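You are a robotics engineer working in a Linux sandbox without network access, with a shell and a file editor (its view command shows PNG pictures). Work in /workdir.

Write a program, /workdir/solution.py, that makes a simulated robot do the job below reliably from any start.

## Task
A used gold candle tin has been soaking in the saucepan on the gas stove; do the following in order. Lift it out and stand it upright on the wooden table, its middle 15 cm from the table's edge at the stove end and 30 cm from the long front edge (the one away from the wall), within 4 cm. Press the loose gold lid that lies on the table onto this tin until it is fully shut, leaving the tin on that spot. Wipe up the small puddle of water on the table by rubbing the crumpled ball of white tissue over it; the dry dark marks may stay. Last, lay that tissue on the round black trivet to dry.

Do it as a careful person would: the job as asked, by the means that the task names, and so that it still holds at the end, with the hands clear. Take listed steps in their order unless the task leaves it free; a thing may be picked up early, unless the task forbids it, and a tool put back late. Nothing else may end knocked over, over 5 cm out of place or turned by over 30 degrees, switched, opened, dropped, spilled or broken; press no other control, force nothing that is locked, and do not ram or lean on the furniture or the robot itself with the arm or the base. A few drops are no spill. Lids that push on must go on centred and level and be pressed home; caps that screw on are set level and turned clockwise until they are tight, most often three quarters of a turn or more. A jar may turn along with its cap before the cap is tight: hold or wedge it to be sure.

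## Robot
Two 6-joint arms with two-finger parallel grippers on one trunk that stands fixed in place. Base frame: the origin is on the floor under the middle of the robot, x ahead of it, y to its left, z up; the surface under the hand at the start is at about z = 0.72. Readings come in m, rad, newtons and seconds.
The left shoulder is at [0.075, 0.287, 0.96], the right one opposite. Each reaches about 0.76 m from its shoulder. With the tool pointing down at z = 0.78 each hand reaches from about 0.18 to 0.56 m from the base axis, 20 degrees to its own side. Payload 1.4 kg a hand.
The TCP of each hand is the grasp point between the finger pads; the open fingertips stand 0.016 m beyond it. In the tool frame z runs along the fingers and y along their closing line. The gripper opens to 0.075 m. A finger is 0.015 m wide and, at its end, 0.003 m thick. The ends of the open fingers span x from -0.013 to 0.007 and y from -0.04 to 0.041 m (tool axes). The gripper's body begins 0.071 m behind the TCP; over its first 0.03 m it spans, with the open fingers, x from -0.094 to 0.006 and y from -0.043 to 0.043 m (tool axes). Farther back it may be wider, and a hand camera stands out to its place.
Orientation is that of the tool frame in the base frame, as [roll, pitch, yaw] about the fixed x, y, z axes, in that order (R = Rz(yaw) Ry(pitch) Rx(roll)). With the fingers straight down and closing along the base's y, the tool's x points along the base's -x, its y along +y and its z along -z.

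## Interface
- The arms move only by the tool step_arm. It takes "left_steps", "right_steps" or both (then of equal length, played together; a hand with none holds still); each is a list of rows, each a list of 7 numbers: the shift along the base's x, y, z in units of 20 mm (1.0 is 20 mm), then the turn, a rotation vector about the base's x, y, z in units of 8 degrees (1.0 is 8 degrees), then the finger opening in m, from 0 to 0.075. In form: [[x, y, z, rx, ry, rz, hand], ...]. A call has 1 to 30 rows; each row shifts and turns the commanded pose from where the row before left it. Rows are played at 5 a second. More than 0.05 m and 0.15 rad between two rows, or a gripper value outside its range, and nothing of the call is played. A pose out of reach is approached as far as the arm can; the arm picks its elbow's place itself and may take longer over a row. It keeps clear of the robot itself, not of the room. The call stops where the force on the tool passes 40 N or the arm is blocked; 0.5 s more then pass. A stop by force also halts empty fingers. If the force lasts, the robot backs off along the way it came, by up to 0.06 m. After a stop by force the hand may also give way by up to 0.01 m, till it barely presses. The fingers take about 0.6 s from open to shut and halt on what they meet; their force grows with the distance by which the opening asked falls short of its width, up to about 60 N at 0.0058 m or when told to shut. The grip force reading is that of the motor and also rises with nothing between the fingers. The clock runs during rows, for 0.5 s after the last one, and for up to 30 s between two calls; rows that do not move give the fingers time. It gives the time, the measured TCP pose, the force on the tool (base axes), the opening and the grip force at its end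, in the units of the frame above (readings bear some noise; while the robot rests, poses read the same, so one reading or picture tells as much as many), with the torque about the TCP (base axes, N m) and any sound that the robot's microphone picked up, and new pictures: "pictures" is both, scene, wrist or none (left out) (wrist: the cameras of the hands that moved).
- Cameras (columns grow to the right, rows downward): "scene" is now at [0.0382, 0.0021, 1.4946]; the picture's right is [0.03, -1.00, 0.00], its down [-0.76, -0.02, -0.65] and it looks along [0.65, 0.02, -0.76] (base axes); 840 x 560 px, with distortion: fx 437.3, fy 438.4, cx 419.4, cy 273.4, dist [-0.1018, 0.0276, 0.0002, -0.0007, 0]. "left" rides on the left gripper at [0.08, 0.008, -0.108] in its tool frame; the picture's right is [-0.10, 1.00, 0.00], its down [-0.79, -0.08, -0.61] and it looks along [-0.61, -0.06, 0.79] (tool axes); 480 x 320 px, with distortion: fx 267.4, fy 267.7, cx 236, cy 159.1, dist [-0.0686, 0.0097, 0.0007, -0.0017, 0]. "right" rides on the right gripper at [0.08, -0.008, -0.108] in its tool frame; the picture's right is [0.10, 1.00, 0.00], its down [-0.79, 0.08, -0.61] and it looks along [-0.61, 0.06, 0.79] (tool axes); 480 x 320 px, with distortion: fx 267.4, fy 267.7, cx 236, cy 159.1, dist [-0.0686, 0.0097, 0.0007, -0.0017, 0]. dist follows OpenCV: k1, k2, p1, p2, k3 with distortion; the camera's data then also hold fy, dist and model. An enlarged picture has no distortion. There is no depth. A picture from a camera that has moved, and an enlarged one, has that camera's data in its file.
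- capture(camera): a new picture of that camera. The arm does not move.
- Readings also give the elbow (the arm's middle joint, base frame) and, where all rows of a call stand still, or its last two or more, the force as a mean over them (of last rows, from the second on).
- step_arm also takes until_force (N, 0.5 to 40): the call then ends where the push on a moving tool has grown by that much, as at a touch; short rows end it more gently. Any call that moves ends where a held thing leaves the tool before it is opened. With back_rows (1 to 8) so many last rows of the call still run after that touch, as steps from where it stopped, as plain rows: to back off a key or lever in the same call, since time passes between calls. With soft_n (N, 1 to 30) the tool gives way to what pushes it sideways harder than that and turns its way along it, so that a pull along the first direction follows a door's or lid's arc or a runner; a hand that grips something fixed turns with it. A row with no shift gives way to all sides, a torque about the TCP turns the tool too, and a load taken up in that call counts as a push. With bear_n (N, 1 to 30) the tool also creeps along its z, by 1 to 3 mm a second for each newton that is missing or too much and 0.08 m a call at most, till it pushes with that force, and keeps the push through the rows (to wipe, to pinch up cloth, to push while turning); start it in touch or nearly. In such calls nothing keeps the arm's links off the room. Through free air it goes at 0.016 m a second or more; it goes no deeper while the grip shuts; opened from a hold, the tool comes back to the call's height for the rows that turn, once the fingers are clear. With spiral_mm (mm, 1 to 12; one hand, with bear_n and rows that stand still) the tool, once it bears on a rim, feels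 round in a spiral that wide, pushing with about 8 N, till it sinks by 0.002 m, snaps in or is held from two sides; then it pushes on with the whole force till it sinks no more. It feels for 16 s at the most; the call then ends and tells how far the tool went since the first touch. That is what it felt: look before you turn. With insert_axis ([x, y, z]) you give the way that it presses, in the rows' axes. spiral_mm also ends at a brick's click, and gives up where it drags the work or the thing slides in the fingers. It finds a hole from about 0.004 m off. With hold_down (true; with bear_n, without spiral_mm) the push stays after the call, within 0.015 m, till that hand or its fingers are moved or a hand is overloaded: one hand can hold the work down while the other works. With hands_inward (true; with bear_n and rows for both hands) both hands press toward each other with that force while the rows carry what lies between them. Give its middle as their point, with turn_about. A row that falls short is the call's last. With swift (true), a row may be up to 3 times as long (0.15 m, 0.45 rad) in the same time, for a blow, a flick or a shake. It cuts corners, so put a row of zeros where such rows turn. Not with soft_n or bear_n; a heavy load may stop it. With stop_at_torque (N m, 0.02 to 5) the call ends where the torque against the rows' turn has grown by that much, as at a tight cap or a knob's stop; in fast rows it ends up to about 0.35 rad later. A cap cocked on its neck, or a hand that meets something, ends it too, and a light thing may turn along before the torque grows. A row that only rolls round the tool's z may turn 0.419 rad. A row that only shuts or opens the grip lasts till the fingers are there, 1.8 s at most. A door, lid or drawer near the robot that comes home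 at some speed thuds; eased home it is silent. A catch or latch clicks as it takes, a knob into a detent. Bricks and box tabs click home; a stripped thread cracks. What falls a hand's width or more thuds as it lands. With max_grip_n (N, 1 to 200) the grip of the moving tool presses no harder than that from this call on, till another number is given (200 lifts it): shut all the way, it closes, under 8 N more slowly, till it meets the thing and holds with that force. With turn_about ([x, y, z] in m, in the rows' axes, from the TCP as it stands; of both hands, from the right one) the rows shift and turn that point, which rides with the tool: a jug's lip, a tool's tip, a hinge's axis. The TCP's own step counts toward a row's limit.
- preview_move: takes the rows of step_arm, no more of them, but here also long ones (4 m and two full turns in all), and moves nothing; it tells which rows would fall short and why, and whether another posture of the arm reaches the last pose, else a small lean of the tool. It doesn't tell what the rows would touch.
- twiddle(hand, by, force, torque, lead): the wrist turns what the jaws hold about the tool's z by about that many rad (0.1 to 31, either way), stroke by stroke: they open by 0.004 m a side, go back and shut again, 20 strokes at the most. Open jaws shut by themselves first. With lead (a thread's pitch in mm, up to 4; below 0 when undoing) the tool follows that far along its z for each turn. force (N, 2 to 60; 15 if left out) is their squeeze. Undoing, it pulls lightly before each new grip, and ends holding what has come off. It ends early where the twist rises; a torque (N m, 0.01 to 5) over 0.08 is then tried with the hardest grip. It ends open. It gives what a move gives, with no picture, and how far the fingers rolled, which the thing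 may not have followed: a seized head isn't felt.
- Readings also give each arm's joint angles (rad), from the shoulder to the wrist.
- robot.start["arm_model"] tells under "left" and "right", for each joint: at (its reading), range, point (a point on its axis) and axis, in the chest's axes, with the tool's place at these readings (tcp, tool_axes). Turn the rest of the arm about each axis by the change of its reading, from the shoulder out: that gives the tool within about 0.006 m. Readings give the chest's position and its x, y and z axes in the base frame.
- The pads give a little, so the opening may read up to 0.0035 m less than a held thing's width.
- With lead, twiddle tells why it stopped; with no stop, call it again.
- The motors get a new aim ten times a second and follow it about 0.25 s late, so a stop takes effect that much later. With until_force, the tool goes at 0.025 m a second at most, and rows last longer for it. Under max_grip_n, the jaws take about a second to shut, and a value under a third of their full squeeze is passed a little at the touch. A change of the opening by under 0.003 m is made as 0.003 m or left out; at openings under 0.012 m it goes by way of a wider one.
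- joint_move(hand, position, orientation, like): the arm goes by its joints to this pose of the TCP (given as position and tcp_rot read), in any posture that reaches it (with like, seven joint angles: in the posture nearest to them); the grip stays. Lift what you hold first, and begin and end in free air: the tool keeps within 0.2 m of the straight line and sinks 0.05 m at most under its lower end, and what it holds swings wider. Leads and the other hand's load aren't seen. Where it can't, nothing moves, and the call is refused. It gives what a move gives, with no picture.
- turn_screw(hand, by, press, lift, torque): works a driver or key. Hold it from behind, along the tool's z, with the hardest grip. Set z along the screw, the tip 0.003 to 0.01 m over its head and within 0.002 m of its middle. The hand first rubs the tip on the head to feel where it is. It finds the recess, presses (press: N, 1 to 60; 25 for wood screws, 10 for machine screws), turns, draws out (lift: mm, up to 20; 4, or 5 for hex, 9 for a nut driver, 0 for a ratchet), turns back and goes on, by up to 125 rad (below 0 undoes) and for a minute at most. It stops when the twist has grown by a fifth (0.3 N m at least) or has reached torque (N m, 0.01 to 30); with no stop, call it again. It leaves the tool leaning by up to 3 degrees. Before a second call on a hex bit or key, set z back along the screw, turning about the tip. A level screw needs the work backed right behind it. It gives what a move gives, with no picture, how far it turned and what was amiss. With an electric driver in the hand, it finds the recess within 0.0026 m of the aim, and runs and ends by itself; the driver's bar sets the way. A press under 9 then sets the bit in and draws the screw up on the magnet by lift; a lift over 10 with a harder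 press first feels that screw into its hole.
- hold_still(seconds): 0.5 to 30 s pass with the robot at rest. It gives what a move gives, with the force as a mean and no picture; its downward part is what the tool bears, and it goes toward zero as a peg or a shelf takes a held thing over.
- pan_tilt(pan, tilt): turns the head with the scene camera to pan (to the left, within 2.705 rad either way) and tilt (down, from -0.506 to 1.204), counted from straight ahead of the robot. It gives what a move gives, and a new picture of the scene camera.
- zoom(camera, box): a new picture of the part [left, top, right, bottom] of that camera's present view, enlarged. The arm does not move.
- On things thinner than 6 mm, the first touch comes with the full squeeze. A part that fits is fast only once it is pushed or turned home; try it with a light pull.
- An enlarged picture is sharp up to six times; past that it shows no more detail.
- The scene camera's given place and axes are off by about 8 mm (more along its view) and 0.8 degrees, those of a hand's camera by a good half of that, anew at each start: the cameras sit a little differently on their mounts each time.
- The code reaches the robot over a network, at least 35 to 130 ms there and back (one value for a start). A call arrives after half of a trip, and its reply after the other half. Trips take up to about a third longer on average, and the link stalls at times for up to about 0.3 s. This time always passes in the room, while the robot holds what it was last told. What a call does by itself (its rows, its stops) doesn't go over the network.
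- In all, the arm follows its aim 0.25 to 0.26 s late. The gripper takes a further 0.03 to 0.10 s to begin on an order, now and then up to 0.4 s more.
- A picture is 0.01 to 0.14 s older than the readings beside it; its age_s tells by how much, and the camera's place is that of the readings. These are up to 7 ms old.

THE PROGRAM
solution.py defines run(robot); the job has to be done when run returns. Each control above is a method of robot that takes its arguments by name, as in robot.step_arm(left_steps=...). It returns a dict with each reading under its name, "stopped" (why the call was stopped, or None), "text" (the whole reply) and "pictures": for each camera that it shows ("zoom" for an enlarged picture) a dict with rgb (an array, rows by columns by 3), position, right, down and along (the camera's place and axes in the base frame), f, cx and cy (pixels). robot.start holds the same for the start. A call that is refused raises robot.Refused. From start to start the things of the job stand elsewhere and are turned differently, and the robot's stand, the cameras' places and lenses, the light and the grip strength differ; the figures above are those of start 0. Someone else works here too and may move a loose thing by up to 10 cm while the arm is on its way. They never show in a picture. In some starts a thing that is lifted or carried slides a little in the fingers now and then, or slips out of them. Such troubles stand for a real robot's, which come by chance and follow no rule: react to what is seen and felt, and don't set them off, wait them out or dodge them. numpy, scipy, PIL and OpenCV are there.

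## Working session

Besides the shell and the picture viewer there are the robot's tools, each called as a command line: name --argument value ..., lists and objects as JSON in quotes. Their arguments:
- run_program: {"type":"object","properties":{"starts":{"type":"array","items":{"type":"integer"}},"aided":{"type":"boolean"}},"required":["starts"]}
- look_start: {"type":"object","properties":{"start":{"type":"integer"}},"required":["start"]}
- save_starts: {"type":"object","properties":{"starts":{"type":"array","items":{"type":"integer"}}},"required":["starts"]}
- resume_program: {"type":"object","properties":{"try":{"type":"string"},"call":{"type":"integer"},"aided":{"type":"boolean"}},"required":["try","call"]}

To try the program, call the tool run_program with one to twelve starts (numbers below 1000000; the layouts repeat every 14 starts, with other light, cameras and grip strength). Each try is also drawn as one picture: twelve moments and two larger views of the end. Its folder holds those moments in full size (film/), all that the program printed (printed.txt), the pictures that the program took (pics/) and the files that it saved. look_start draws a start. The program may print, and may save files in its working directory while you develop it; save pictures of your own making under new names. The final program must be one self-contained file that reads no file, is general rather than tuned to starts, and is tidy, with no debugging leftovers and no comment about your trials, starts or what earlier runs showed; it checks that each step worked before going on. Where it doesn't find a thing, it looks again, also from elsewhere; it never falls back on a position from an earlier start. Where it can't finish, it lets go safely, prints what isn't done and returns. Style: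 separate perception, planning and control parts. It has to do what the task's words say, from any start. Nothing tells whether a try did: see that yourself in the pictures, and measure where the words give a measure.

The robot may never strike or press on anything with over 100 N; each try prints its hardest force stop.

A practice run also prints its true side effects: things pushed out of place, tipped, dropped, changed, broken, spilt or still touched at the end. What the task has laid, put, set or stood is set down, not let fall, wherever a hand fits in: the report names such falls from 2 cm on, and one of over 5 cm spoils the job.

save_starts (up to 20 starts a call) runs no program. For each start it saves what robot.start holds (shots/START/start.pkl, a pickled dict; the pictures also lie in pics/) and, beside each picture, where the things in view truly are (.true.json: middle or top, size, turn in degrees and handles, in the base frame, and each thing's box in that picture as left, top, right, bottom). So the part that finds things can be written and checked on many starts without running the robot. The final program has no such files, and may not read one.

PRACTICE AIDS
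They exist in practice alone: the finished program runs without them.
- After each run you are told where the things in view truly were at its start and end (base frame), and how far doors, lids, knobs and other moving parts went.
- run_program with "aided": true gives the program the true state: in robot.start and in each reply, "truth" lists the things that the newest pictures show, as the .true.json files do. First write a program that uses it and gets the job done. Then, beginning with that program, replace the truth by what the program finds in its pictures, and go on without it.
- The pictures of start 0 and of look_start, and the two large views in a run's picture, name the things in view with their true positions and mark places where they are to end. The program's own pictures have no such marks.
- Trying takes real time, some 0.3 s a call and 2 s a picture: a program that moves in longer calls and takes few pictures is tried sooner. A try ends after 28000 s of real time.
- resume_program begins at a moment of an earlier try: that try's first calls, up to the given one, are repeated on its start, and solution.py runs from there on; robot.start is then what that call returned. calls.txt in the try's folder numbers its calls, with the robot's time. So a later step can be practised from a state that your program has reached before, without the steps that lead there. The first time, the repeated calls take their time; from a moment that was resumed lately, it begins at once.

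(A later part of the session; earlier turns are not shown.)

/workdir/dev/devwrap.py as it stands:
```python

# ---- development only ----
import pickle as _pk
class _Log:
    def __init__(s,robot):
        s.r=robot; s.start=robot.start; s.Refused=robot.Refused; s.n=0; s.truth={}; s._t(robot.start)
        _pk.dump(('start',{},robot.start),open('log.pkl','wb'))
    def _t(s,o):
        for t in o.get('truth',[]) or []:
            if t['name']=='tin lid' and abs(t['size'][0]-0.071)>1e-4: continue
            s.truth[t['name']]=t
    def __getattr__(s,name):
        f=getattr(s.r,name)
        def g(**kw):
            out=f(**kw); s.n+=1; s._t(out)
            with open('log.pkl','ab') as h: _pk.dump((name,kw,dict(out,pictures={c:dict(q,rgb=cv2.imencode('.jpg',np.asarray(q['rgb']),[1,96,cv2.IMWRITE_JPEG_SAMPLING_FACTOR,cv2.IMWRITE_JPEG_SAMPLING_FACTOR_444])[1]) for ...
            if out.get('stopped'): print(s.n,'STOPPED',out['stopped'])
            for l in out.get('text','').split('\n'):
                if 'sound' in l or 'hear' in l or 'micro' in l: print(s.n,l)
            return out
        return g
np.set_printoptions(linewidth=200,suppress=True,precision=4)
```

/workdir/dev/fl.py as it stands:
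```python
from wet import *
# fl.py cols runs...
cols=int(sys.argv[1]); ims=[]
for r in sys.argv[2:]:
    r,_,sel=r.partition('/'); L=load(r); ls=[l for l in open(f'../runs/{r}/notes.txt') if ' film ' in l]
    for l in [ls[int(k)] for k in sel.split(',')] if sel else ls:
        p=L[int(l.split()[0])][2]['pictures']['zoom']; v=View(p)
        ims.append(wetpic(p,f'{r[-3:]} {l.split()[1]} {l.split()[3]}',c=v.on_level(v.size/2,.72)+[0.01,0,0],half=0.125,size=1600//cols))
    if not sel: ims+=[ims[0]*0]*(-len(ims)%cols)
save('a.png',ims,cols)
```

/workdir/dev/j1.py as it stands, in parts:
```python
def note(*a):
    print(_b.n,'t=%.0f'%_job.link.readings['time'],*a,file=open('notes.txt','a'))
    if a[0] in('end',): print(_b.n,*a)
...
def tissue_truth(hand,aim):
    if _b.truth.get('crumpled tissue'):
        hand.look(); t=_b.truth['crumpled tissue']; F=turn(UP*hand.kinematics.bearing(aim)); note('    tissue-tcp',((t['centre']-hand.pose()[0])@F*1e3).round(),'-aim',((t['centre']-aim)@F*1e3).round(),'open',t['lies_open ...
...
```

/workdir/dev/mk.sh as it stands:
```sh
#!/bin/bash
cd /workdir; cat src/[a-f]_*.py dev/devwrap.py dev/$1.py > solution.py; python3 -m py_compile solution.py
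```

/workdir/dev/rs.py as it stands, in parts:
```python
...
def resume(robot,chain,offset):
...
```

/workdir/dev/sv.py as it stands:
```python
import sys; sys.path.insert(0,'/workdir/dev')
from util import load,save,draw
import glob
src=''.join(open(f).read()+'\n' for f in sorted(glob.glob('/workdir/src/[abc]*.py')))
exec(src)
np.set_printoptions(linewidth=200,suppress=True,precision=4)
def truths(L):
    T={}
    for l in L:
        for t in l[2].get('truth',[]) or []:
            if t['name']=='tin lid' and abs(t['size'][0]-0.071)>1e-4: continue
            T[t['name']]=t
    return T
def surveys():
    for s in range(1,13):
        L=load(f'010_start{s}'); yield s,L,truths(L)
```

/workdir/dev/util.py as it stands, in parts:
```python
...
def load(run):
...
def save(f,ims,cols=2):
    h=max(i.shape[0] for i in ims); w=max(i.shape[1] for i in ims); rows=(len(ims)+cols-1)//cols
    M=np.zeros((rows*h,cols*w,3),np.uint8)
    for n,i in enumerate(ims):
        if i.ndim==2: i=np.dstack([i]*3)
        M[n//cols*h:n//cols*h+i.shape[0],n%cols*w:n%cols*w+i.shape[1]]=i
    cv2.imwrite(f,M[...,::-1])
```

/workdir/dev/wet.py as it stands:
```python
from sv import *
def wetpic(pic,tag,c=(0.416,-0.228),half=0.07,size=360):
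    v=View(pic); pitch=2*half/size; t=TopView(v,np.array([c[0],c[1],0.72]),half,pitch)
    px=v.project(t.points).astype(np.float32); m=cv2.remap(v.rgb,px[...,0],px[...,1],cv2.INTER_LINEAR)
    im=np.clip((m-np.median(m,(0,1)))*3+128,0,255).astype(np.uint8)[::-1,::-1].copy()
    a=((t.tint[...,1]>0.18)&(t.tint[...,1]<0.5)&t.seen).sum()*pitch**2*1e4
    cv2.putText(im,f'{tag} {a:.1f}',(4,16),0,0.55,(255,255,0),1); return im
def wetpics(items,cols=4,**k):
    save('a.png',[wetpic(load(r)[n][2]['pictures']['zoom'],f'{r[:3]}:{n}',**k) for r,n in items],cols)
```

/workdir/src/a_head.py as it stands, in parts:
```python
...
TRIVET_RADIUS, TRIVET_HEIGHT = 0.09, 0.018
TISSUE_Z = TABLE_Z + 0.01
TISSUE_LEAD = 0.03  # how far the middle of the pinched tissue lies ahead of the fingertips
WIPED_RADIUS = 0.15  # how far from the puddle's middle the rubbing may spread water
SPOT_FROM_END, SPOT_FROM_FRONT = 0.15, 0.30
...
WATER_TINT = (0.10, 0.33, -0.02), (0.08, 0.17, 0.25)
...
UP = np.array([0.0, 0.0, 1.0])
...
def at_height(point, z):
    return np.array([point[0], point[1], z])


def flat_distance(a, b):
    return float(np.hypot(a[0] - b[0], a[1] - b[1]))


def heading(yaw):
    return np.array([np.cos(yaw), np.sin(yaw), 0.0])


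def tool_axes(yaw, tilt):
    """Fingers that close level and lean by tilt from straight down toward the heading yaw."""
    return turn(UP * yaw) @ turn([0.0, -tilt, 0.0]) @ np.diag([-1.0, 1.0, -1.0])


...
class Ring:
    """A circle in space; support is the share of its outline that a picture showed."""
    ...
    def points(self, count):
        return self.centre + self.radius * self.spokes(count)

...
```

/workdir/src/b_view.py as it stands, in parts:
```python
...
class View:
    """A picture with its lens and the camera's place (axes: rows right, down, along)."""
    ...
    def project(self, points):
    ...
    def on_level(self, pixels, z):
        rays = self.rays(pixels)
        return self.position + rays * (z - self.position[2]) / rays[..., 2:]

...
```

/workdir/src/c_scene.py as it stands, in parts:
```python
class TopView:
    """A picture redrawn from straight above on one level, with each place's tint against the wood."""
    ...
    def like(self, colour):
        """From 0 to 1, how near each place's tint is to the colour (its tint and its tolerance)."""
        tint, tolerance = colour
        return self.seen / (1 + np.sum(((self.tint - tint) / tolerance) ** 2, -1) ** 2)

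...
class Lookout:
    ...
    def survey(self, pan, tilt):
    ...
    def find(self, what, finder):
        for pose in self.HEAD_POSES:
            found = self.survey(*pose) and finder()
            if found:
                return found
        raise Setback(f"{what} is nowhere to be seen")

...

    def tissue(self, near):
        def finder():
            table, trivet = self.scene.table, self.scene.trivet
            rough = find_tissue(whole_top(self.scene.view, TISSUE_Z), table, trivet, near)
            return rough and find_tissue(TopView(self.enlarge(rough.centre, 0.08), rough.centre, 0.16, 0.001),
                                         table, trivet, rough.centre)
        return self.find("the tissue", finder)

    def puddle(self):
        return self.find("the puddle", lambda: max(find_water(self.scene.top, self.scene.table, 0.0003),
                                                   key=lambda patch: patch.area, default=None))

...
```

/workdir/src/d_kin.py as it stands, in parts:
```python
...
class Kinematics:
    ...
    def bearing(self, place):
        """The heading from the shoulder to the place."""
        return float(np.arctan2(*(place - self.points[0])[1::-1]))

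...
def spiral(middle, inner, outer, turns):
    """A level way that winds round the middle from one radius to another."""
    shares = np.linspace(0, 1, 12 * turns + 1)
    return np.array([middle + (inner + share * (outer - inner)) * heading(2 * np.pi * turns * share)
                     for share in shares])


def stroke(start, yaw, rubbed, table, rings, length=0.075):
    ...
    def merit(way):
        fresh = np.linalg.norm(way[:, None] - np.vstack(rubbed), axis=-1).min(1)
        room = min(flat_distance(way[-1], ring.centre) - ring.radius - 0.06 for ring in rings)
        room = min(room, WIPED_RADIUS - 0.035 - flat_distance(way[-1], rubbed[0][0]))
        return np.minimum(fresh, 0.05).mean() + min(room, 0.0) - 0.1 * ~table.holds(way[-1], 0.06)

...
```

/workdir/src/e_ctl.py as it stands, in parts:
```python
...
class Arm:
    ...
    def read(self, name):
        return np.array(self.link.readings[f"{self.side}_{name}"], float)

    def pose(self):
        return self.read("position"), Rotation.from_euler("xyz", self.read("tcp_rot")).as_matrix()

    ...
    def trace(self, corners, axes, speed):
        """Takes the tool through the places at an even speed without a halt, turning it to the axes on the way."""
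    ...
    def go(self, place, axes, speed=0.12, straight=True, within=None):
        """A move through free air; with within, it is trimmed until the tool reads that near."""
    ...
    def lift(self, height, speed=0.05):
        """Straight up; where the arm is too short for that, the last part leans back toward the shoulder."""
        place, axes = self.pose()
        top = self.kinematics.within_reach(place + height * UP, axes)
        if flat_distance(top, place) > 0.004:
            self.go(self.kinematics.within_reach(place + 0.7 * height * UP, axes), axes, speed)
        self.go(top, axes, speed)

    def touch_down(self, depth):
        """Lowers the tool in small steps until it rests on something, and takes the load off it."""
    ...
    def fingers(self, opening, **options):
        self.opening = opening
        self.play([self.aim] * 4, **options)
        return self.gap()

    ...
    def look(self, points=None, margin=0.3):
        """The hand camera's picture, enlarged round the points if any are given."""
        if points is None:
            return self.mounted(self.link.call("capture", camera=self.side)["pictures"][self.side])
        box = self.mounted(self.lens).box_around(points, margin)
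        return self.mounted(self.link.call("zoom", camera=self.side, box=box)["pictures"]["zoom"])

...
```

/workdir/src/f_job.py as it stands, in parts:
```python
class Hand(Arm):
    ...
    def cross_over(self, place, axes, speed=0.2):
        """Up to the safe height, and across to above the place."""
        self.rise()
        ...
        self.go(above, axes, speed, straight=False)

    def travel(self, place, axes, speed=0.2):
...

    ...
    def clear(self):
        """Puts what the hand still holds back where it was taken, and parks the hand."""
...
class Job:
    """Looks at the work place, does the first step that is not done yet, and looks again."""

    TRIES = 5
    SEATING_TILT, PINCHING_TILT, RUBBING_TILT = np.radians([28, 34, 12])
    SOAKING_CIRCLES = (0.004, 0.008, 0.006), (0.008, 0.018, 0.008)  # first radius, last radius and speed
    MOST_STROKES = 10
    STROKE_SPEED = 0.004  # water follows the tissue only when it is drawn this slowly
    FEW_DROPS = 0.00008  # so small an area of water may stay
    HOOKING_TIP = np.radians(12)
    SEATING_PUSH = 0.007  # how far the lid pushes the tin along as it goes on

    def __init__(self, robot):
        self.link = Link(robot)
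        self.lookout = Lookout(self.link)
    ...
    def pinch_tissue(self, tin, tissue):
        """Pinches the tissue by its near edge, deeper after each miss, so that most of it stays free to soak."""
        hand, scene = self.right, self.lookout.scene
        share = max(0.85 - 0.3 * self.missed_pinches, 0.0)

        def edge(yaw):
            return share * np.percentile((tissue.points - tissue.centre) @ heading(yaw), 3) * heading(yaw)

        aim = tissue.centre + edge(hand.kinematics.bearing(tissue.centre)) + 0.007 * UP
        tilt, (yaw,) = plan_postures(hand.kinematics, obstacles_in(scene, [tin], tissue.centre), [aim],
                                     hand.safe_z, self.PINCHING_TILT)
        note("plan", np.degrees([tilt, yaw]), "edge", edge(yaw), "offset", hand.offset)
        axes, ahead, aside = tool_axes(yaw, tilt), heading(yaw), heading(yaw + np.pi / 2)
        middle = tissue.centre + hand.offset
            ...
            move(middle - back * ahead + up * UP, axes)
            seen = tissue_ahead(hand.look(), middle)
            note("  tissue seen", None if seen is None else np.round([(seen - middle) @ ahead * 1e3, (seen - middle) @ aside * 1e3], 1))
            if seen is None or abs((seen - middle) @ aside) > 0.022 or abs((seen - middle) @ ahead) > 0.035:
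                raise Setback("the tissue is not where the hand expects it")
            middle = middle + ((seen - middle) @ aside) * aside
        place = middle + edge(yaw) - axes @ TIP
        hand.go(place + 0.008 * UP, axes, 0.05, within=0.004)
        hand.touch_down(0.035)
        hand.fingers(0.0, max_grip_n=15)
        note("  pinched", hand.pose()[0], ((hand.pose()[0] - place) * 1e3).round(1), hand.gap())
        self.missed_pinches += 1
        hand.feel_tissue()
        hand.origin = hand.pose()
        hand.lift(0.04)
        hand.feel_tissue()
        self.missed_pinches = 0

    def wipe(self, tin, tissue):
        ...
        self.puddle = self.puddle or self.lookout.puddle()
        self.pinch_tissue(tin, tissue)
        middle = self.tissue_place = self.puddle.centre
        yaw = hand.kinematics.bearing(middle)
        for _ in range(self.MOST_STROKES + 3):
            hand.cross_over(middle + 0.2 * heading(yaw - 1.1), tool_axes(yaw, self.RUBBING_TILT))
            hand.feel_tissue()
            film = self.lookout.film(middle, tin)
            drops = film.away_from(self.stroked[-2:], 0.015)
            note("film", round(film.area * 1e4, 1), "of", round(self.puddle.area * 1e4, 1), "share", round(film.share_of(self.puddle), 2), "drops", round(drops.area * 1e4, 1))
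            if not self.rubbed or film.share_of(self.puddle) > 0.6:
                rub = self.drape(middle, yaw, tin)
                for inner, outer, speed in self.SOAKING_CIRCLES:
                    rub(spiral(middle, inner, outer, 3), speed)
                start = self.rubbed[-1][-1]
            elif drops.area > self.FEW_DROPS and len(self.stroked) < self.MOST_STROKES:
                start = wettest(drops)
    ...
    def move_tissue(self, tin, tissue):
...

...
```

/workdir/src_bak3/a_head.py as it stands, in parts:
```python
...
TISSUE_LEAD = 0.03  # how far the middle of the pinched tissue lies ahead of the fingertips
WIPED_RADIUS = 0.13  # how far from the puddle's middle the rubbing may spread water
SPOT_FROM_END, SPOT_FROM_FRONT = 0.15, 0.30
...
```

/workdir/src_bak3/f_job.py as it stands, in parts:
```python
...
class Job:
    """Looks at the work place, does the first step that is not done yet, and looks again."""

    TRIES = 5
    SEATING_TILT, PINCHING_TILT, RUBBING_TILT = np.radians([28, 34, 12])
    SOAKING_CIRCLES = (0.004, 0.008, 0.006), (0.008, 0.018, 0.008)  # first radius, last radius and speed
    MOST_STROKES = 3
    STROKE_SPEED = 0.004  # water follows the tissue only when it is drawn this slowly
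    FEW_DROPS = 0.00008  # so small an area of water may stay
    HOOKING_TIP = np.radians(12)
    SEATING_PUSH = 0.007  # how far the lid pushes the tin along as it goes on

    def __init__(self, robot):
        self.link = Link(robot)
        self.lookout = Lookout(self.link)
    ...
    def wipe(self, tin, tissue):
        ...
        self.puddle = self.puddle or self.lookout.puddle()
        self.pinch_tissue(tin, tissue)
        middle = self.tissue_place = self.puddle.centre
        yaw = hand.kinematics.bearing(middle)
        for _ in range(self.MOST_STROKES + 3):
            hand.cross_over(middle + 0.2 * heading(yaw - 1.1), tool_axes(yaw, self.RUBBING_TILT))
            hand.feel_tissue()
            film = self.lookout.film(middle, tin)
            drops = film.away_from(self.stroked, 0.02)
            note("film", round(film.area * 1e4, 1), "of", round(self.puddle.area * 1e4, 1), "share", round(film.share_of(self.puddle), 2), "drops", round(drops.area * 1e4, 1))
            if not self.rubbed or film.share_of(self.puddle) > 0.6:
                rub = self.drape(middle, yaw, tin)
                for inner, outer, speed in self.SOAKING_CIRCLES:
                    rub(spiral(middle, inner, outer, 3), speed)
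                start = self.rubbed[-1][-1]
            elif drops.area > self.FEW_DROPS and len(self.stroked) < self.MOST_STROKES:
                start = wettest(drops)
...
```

run_program --starts '[18,32]' --aided true

```text
start 18: the program ran to its end; ended at 524 s after 197 calls; force stops 0; side effects: tissue wad is still touched; picture: runs/055_start18/film.png
truly, at the start (base frame, m): used tin middle [0.389, 0.234, 0.775], turned -45.0 degrees; table middle top [0.601, -0.177, 0.72], turned -45.0 degrees; crumpled tissue middle [0.658, -0.156, 0.729], its own corners [[0.613, -0.15, 0.726], [0.663, -0.19, 0.72], [0.699, -0.158, 0.72], [0.656, -0.124, 0.721]], 61% lying open; trivet top [0.601, -0.442, 0.738], turned -17.0 degrees; saucepan middle [0.431, 0.176, 0.785], turned -57.0 degrees; gas knob middle [0.272, 0.213, 0.644], turned to -0.0 degrees (shut 0.0, open -120.0); tin lid middle [0.58, -0.042, 0.726], turned -45.0 degrees; pen cap middle [0.623, 0.198, 0.724], turned -108.0 degrees; bottle cap middle [0.691, 0.158, 0.772], turned -37.0 degrees; tin lid middle [0.677, 0.226, 0.769], turned -47.0 degrees; tin lid middle [0.704, 0.104, 0.769], turned -51.0 degrees; fineliner pen middle [0.66, 0.188, 0.724], turned -108.0 degrees; oil bottle middle [0.691, 0.158, 0.749], turned -37.0 degrees; candle tin middle [0.677, 0.226, 0.747], turned -47.0 degrees; tin lid middle [0.701, 0.036, 0.751], turned -43.0 degrees; bottle cap middle [0.716, 0.165, 0.772], turned 75.0 degrees
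truly, at the end (base frame, m): used tin middle [0.389, 0.234, 0.775], turned -45.0 degrees; table middle top [0.601, -0.177, 0.72], turned -45.0 degrees; crumpled tissue middle [0.56, -0.363, 0.806], its own corners [[0.552, -0.363, 0.839], [0.542, -0.374, 0.794], [0.562, -0.356, 0.777], [0.566, -0.341, 0.815]], 15% lying open; trivet top [0.601, -0.442, 0.738], turned -17.0 degrees; trivet middle [0.601, -0.442, 0.729], turned -17.0 degrees; tin lid middle [0.58, -0.042, 0.726], turned -45.0 degrees; lighter middle [0.69, -0.062, 0.726], turned -15.0 degrees; scale power button middle [0.842, -0.195, 0.744], slid to -0.0 (shut 0.0, open 0.001); scale tare button middle [0.855, -0.205, 0.744], slid to -0.0 (shut 0.0, open 0.001); saucepan middle [0.431, 0.176, 0.785], turned -57.0 degrees; scale light button middle [0.869, -0.216, 0.744], slid to -0.0 (shut 0.0, open 0.001); paper tissue middle [0.921, -0.334, 0.72], its own corners [[0.861, -0.374, 0.72], [0.958, -0.396, 0.72], [0.981, -0.293, 0.72], [0.883, -0.271, 0.72]], 100% lying open; notebook cover middle [0.939, -0.389, 0.726], turned to -0.0 degrees (shut 0.0, open 178.0); notebook middle [0.939, -0.389, 0.723], turned -30.0 degrees; probe thermometer middle [0.847, -0.703, 0.728], turned -44.0 degrees; wooden stick middle [0.835, -0.08, 0.765], turned -63.0 degrees
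truly, parts that move: gas knob turns from 0 (shut) to -120 (open) degrees: -0 at the start, -0 to -0 on the way, -0 at the end; scale power button slides from 0 (shut) to 1 (open) mm: -0 at the start, -0 to -0 on the way, -0 at the end; scale tare button slides from 0 (shut) to 1 (open) mm: -0 at the start, -0 to -0 on the way, -0 at the end; scale light button slides from 0 (shut) to 1 (open) mm: -0 at the start, -0 to -0 on the way, -0 at the end; lighter button slides from 0 (shut) to 4 (open) mm: -0 at the start, -0 to -0 on the way, -0 at the end; notebook cover turns from 0 (shut) to 178 (open) degrees: -0 at the start, -0 to -0 on the way, -0 at the end
The soaked tissue leaves drops and a thin film on 15 square cm

start 32: the program ran to its end; ended at 549 s after 196 calls; force stops 0; side effects: tissue wad is still touched; picture: runs/055_start32/film.png
truly, at the start (base frame, m): used tin middle [0.389, 0.233, 0.775], turned -45.0 degrees; table middle top [0.601, -0.177, 0.72], turned -45.0 degrees; crumpled tissue middle [0.658, -0.157, 0.729], its own corners [[0.613, -0.15, 0.726], [0.663, -0.19, 0.72], [0.699, -0.158, 0.72], [0.656, -0.124, 0.721]], 61% lying open; trivet top [0.6, -0.442, 0.738], turned -18.0 degrees; saucepan middle [0.431, 0.176, 0.785], turned -57.0 degrees; gas knob middle [0.272, 0.213, 0.644], turned to -0.0 degrees (shut 0.0, open -120.0); tin lid middle [0.58, -0.042, 0.726], turned -45.0 degrees
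truly, at the end (base frame, m): used tin middle [0.389, 0.233, 0.775], turned -45.0 degrees; table middle top [0.601, -0.177, 0.72], turned -45.0 degrees; crumpled tissue middle [0.549, -0.38, 0.801], its own corners [[0.544, -0.38, 0.84], [0.536, -0.388, 0.805], [0.556, -0.395, 0.771], [0.551, -0.357, 0.805]], 13% lying open; trivet top [0.6, -0.442, 0.738], turned -18.0 degrees; trivet middle [0.6, -0.442, 0.729], turned -18.0 degrees; tin lid middle [0.58, -0.042, 0.726], turned -45.0 degrees; saucepan middle [0.431, 0.176, 0.785], turned -57.0 degrees; lighter middle [0.69, -0.062, 0.726], turned -15.0 degrees; scale power button middle [0.842, -0.195, 0.744], slid to -0.0 (shut 0.0, open 0.001); scale tare button middle [0.855, -0.206, 0.744], slid to -0.0 (shut 0.0, open 0.001); paper tissue middle [0.921, -0.334, 0.72], its own corners [[0.86, -0.375, 0.72], [0.958, -0.396, 0.72], [0.981, -0.293, 0.72], [0.883, -0.271, 0.72]], 100% lying open; probe thermometer middle [0.847, -0.704, 0.728], turned -44.0 degrees; notebook cover middle [0.939, -0.39, 0.726], turned to -0.0 degrees (shut 0.0, open 178.0); notebook middle [0.939, -0.39, 0.723], turned -30.0 degrees; gas knob middle [0.272, 0.213, 0.644], turned to -0.0 degrees (shut 0.0, open -120.0); wooden stick middle [0.835, -0.08, 0.765], turned -63.0 degrees
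truly, parts that move: gas knob turns from 0 (shut) to -120 (open) degrees: -0 at the start, -0 to -0 on the way, -0 at the end; scale power button slides from 0 (shut) to 1 (open) mm: -0 at the start, -0 to -0 on the way, -0 at the end; scale tare button slides from 0 (shut) to 1 (open) mm: -0 at the start, -0 to -0 on the way, -0 at the end; notebook cover turns from 0 (shut) to 178 (open) degrees: -0 at the start, -0 to -0 on the way, -0 at the end
The soaked tissue leaves drops and a thin film on 18 square cm
```

```bash
cd /workdir/dev; cat > t19.py <<'E'
from wet import *
import re
ims=[]; N=266; half=0.125
for r in sys.argv[1:]:
    L=load(r); lines=open(f'../runs/{r}/notes.txt').readlines(); W=None
    for i,l in enumerate(lines):
        if ' film ' not in l: continue
        p=L[int(l.split()[0])][2]['pictures']['zoom']; v=View(p)
        if W is None:
            t=TopView(v,np.array([0.416,-0.228,0.72]),0.07,0.001); W=t.points[t.like(WATER_TINT)>0.5].mean(0); c=W-[0.02,0,0]
        im=wetpic(p,f'{r[-2:]} {l.split()[3]} |',c=c,half=half,size=N)
        nx=[m for m in lines[i+1:] if ' rub ' in m][:1]
        if nx:
            a,b=[np.array(x.split(),float)*1e-3+W-c for x in re.findall(r'\[(.*?)\]',nx[0])[:2]]
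            f=lambda q:(int(N/2-q[1]*N/2/half),int(N/2-q[0]*N/2/half)); cv2.arrowedLine(im,f(a),f(b),(255,0,0),1)
        ims.append(im)
    ims+=[ims[0]*0]*(-len(ims)%6)
save('a.png',ims,6)
E
python3 t19.py 055_start18 055_start32; grep -h -e tissue-tcp ../runs/055_start18/notes.txt | cut -c1-90
```

```text
37 t=57     tissue-tcp [ 32. -14.  -7.] -aim [  8. -14.  10.] open 0.49 z 0.7347 0.0016
42 t=82     tissue-tcp [ 25. -15. -10.] -aim [-3.  2. 10.] open 0.41 z 0.7376 0.0016
49 t=117     tissue-tcp [ 25.  -6. -12.] -aim [-2. 11.  9.] open 0.43 z 0.7394 0.0016
54 t=139     tissue-tcp [ 22.  28. -14.] -aim [-3. 41.  8.] open 0.51 z 0.7396 0.0016
62 t=150     tissue-tcp [32.  7. -9.] -aim [ 5.  6. 13.] open 0.22 z 0.7402 0.0016
68 t=178     tissue-tcp [ 27. -23. -10.] -aim [  6. -28.  12.] open 0.3 z 0.7396 0.0016
76 t=190     tissue-tcp [34. -1. -9.] -aim [ 7. -2. 12.] open 0.24 z 0.7389 0.0016
82 t=216     tissue-tcp [ 31.  20. -10.] -aim [ 4. 20. 11.] open 0.29 z 0.7393 0.0016
90 t=227     tissue-tcp [ 30.   1. -11.] -aim [ 2. -0. 11.] open 0.19 z 0.7398 0.0016
96 t=254     tissue-tcp [ 28.  21. -10.] -aim [-1. 19. 11.] open 0.24 z 0.7388 0.0016
104 t=265     tissue-tcp [ 31.  -7. -11.] -aim [ 2. -4. 11.] open 0.2 z 0.7398 0.0016
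110 t=291     tissue-tcp [ 35.  -9. -12.] -aim [ 7. -9. 10.] open 0.23 z 0.7396 0.0016
118 t=303     tissue-tcp [ 29.  -6. -10.] -aim [-1. -7. 12.] open 0.17 z 0.7403 0.0016
124 t=330     tissue-tcp [34.  7. -9.] -aim [ 4.  9. 12.] open 0.17 z 0.7394 0.0016
132 t=341     tissue-tcp [ 29.   1. -11.] -aim [ 0. -4. 11.] open 0.17 z 0.7395 0.0016
138 t=368     tissue-tcp [13. 28. -6.] -aim [-21.  20.  11.] open 0.17 z 0.7348 0.0016
146 t=378     tissue-tcp [ 27.  -3. -10.] -aim [-2. -4. 11.] open 0.15 z 0.7391 0.0016
152 t=405     tissue-tcp [ 28. -21. -10.] -aim [  5. -13.  11.] open 0.19 z 0.7393 0.0016
160 t=417     tissue-tcp [ 29.  -1. -11.] -aim [ 2.  0. 11.] open 0.16 z 0.7396 0.0016
166 t=443     tissue-tcp [ 28. -21. -10.] -aim [  6. -12.  11.] open 0.19 z 0.7385 0.0016
174 t=455     tissue-tcp [30.  3. -9.] -aim [ 1.  1. 11.] open 0.16 z 0.7383 0.0016
180 t=481     tissue-tcp [ 19. -26. -10.] -aim [ -4. -27.  11.] open 0.2 z 0.7391 0.0016
188 t=493     tissue-tcp [ 30.  -2. -12.] -aim [ 1. -4. 11.] open 0.17 z 0.7407 0.0016
194 t=520     tissue-tcp [ 23.  25. -11.] -aim [-1. 17. 11.] open 0.24 z 0.7398 0.0016
```

View /workdir/dev/a.png

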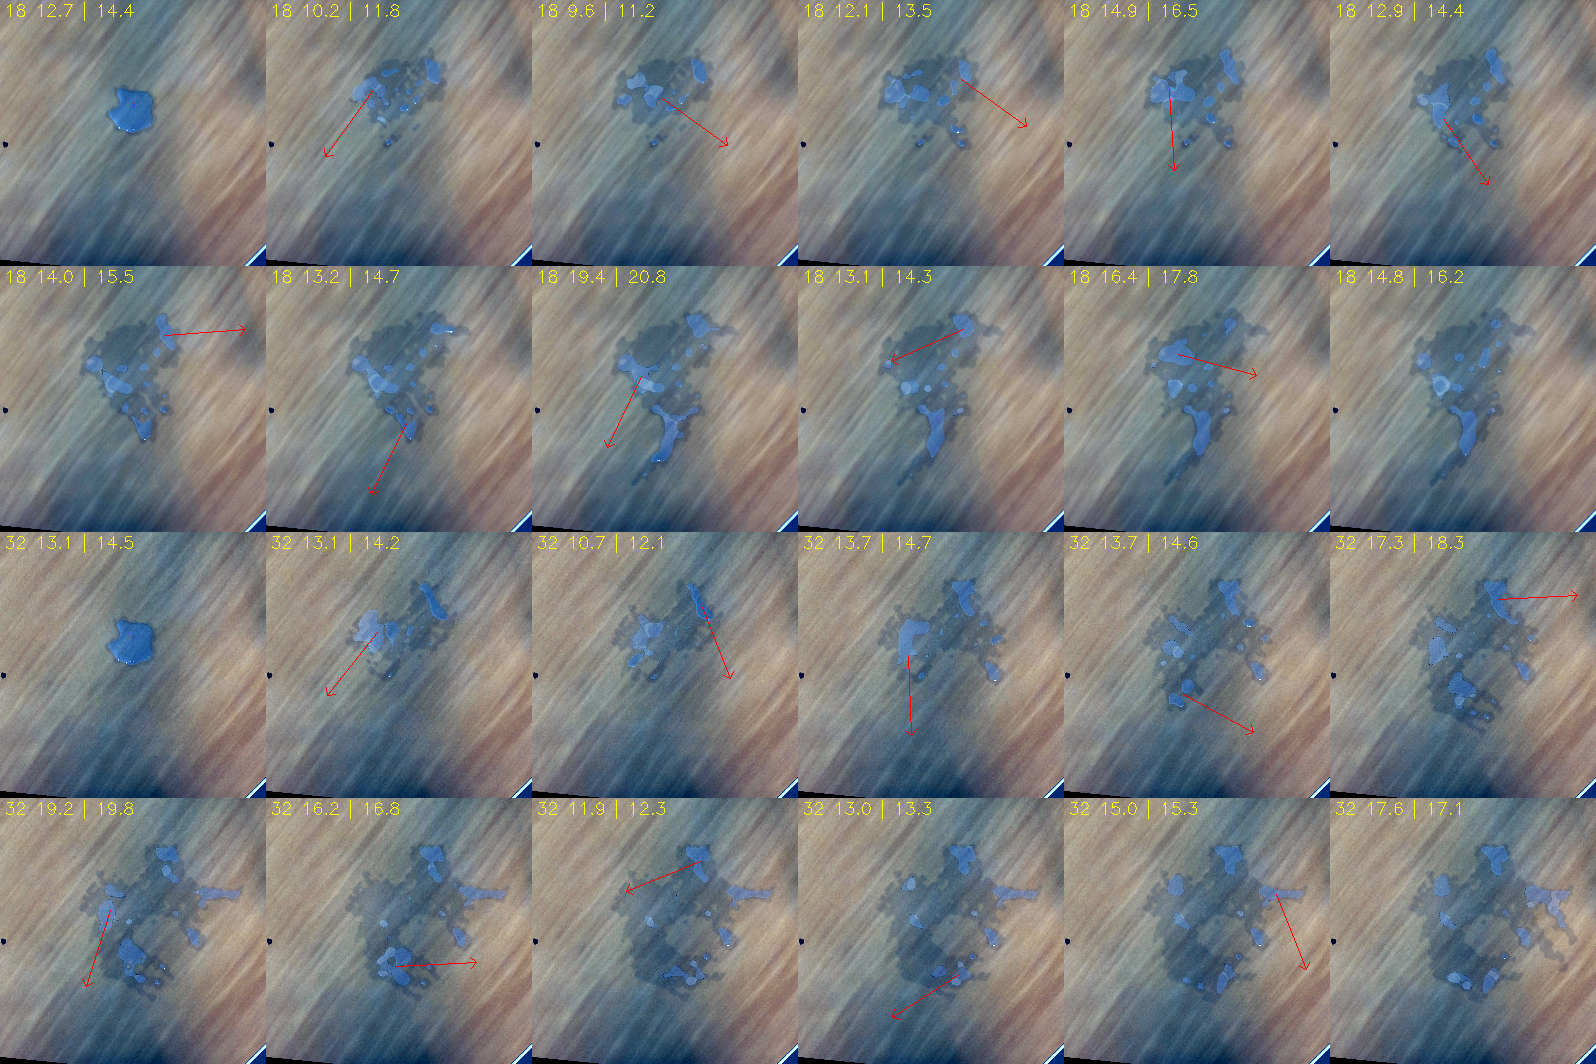

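```bash
cd /workdir; cat > dev/k5.py <<'E'
exec(open('/workdir/dev/rs.py').read())
def run(robot):
    job=resume(robot,[('049_start18',58)],[0.0204,-0.0153,-0.0021]); hand,lo,W,r=job.right,job.lookout,job.puddle.centre,np.radians
    tin=Ring(np.array([0.6,0.1,0.77]),UP,0.03); yaw=hand.kinematics.bearing(W); H=heading(yaw); S=heading(yaw+np.pi/2); ax=tool_axes(yaw,r(10)); T=ax@[0,0,0.016]
    def truth(): hand.look(); return np.array(_b.truth['crumpled tissue']['centre'])
    def film(tag):
        hand.cross_over(W+0.2*heading(yaw-1.1),ax); f=lo.film(W,tin); note('film',tag,round(f.area*1e4,1)); return f
    G=at_height(truth(),0.72+hand.offset[2])-T
    hand.fingers(0.06); hand.go(G+0.004*UP,ax,0.04); hand.touch_down(0.02); G[2]=hand.pose()[0][2]+0.0005; hand.fingers(0.04)
    for d in (0.015,-0.045,0.015,-0.10):
        hand.trace([G+d*S],ax,0.012); tissue_truth(hand,W+hand.offset)
    hand.fingers(0.06); hand.lift(0.04); c=truth(); film('pushed')
    G=at_height(c-T,G[2]); hand.travel(G+0.03*UP,ax); hand.go(G+0.002*UP,ax,0.04); hand.touch_down(0.02); note('gap',hand.fingers(0.014),hand.read('grip_force'))
    M=at_height(W+hand.offset-T+[0.025,0.005,0],G[2])
    hand.trace(spiral(M,0.005,0.025,3),ax,0.015); tissue_truth(hand,W+hand.offset)
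    hand.trace([G],ax,0.02); tissue_truth(hand,W+hand.offset); hand.fingers(0.04); hand.lift(0.04); film('loose')
E
dev/mk.sh k5
```

```text
(no output)
```

resume_program --try "049_start18" --call 58 --aided true

```text
start 18: the program ran to its end; ended at 207 s after 46 calls; force stops 0; side effects: none; picture: runs/056_start18/film.png
truly, at the start (base frame, m): used tin middle [0.389, 0.234, 0.775], turned -45.0 degrees; table middle top [0.601, -0.177, 0.72], turned -45.0 degrees; crumpled tissue middle [0.658, -0.156, 0.729], its own corners [[0.613, -0.15, 0.726], [0.663, -0.19, 0.72], [0.699, -0.158, 0.72], [0.656, -0.124, 0.721]], 61% lying open; trivet top [0.601, -0.442, 0.738], turned -17.0 degrees; saucepan middle [0.431, 0.176, 0.785], turned -57.0 degrees; gas knob middle [0.272, 0.213, 0.644], turned to -0.0 degrees (shut 0.0, open -120.0); tin lid middle [0.58, -0.042, 0.726], turned -45.0 degrees; pen cap middle [0.623, 0.198, 0.724], turned -108.0 degrees; bottle cap middle [0.691, 0.158, 0.772], turned -37.0 degrees; tin lid middle [0.677, 0.226, 0.769], turned -47.0 degrees; tin lid middle [0.704, 0.104, 0.769], turned -51.0 degrees; fineliner pen middle [0.66, 0.188, 0.724], turned -108.0 degrees; oil bottle middle [0.691, 0.158, 0.749], turned -37.0 degrees; candle tin middle [0.677, 0.226, 0.747], turned -47.0 degrees; tin lid middle [0.701, 0.036, 0.751], turned -43.0 degrees; bottle cap middle [0.716, 0.165, 0.772], turned 75.0 degrees
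truly, at the end (base frame, m): used tin middle [0.389, 0.234, 0.775], turned -45.0 degrees; table middle top [0.601, -0.177, 0.72], turned -45.0 degrees; crumpled tissue middle [0.481, -0.302, 0.729], its own corners [[0.454, -0.302, 0.732], [0.485, -0.31, 0.72], [0.504, -0.308, 0.723], [0.488, -0.289, 0.724]], 17% lying open; trivet top [0.601, -0.442, 0.738], turned -17.0 degrees; trivet middle [0.601, -0.442, 0.729], turned -17.0 degrees; tin lid middle [0.58, -0.042, 0.726], turned -45.0 degrees; lighter middle [0.69, -0.062, 0.726], turned -15.0 degrees; scale power button middle [0.842, -0.195, 0.744], slid to -0.0 (shut 0.0, open 0.001); scale tare button middle [0.855, -0.205, 0.744], slid to -0.0 (shut 0.0, open 0.001); saucepan middle [0.431, 0.176, 0.785], turned -57.0 degrees; scale light button middle [0.869, -0.216, 0.744], slid to -0.0 (shut 0.0, open 0.001); paper tissue middle [0.921, -0.334, 0.72], its own corners [[0.861, -0.374, 0.72], [0.958, -0.396, 0.72], [0.981, -0.293, 0.72], [0.883, -0.271, 0.72]], 100% lying open; wooden stick middle [0.835, -0.08, 0.765], turned -63.0 degrees; notebook cover middle [0.939, -0.389, 0.726], turned to -0.0 degrees (shut 0.0, open 178.0); notebook middle [0.939, -0.389, 0.723], turned -30.0 degrees; plastic bowl middle [0.78, -0.033, 0.742], turned -45.0 degrees
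truly, parts that move: gas knob turns from 0 (shut) to -120 (open) degrees: -0 at the start, -0 to -0 on the way, -0 at the end; notebook cover turns from 0 (shut) to 178 (open) degrees: -0 at the start, -0 to -0 on the way, -0 at the end; scale power button slides from 0 (shut) to 1 (open) mm: -0 at the start, -0 to -0 on the way, -0 at the end; scale tare button slides from 0 (shut) to 1 (open) mm: -0 at the start, -0 to -0 on the way, -0 at the end; scale light button slides from 0 (shut) to 1 (open) mm: -0 at the start, -0 to -0 on the way, -0 at the end
```

```bash
cd /workdir/dev; cut -c1-100 ../runs/056_start18/notes.txt; python3 fl.py 4 049_start18/0,1 056_start18
```

```text
11 t=119     tissue-tcp [ 6. -0. -6.] -aim [34. 24. 12.] open 0.25 z 0.7361 0.0384
13 t=125     tissue-tcp [ 6.  2. -6.] -aim [ 37. -32.  12.] open 0.24 z 0.7359 0.0384
15 t=131     tissue-tcp [ 6. -1. -7.] -aim [35. 23. 11.] open 0.25 z 0.7359 0.0384
18 t=142     tissue-tcp [ 7.  2. -7.] -aim [ 43. -88.  11.] open 0.23 z 0.7357 0.0384
24 t=149 film pushed 11.3
33 t=166 gap 0.0136 0.0
39 t=194     tissue-tcp [ 1.  0. -6.] -aim [46. -6. 13.] open 0.12 z 0.7366 0.0136
41 t=199     tissue-tcp [ 1.  1. -6.] -aim [ 38. -82.  13.] open 0.13 z 0.7371 0.0136
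46 t=206 film loose 14.1
```

View /workdir/dev/a.png

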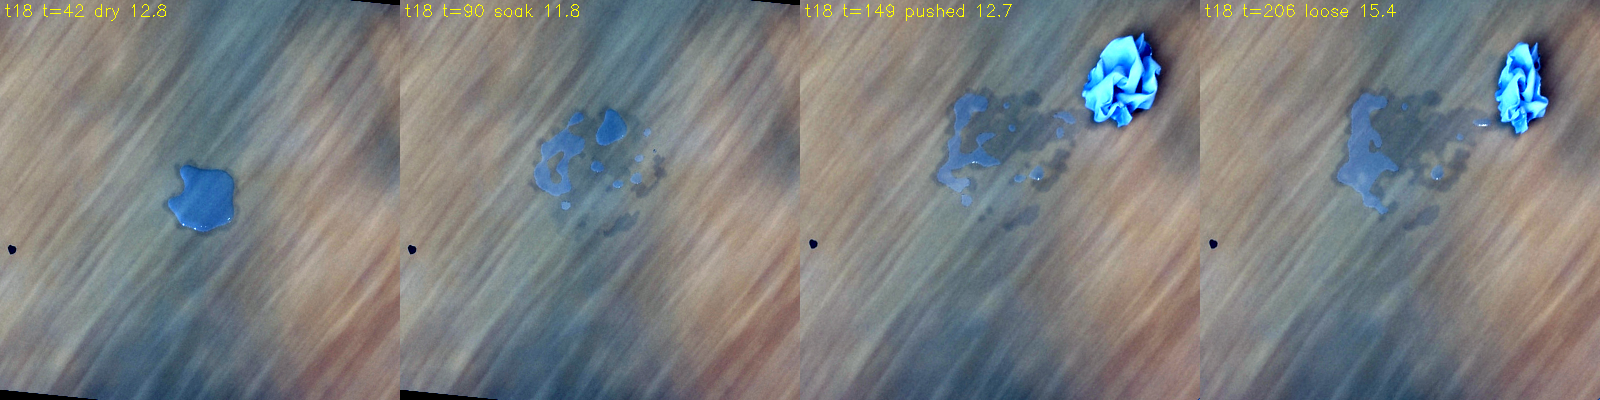

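```bash
cd /workdir; python3 - <<'E'
def sub(p,*pairs):
    s=open(p).read()
    for a,b in pairs:
        assert s.count(a)==1,(p,a); s=s.replace(a,b)
    open(p,'w').write(s)
sub('src/a_head.py',("WIPED_RADIUS = 0.15","WIPED_RADIUS = 0.13"))
sub('src/d_kin.py',("WIPED_RADIUS - 0.035","WIPED_RADIUS - 0.02"))
sub('src/c_scene.py',('''        return self.find("the tissue", finder)
''','''        tissue = self.find("the tissue", finder)
        view, trivet = self.scene.view, self.scene.trivet
        raised = view.on_level(view.project(tissue.points), TISSUE_Z + TRIVET_HEIGHT)
        if trivet and flat_distance(raised.mean(0), trivet.centre) < TRIVET_RADIUS:
            tissue.points = raised
        return tissue
'''),('''    def tissue(self, near):
''','''    def tissue(self, near):
        """The tissue's outline, at the height at which it lies on the table or on the trivet."""
'''))
sub('src/f_job.py',("MOST_STROKES = 10","MOST_STROKES = 3"),("self.stroked[-2:], 0.015","self.stroked, 0.02"),
('''        share = max(0.85 - 0.3 * self.missed_pinches, 0.0)
''','''        on_bars = flat_distance(tissue.centre, self.trivet.centre) < TRIVET_RADIUS
        share = 0.2 if on_bars else max(0.85 - 0.3 * self.missed_pinches, 0.0)
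'''),
('''        hand.touch_down(0.035)
        hand.fingers(0.0, max_grip_n=15)
''','''        if on_bars:
            hand.go(place - (0.005 + 0.002 * self.missed_pinches) * UP, axes, 0.03, within=0.002)
        else:
            hand.touch_down(0.035)
        hand.fingers(0.0, max_grip_n=15)
'''),
('''so that most of it stays free to soak."""
''','''so that most of it stays free to soak.

        On the trivet it is taken near its middle, with the fingertips kept above the bars.
        """
'''))
E
cat > dev/k6.py <<'E'
exec(open('/workdir/dev/j1.py').read())
import os
_full=run
def run(robot):
    global _b,_job
    if int(os.getcwd().split('start')[-1]) in (69,80): return _full(robot)
    _b=_Log(robot); job=_job=Job(_b)
    hand=job.right; job.left.clear(); hand.clear(); lo=job.lookout; lo.survey(*lo.HEAD_POSES[0])
    tissue=lo.tissue(lo.scene.table.spot); job.trivet,_=lo.trivet()
    hand.offset=at_height(np.array(_b.truth['crumpled tissue']['centre'])-tissue.centre,-0.003)
    tin=Ring(lo.scene.table.spot+0.056*UP,UP,0.036)
    for k in range(3):
        try: job.move_tissue(tin,tissue)
        except Setback as e: print('Setback',e); note('Setback',e)
        hand.clear(); tissue=lo.tissue(job.trivet.centre); note('tissue',tissue.centre+hand.offset,_b.truth['crumpled tissue']['centre'])
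E
dev/mk.sh k6
```

```text
(no output)
```

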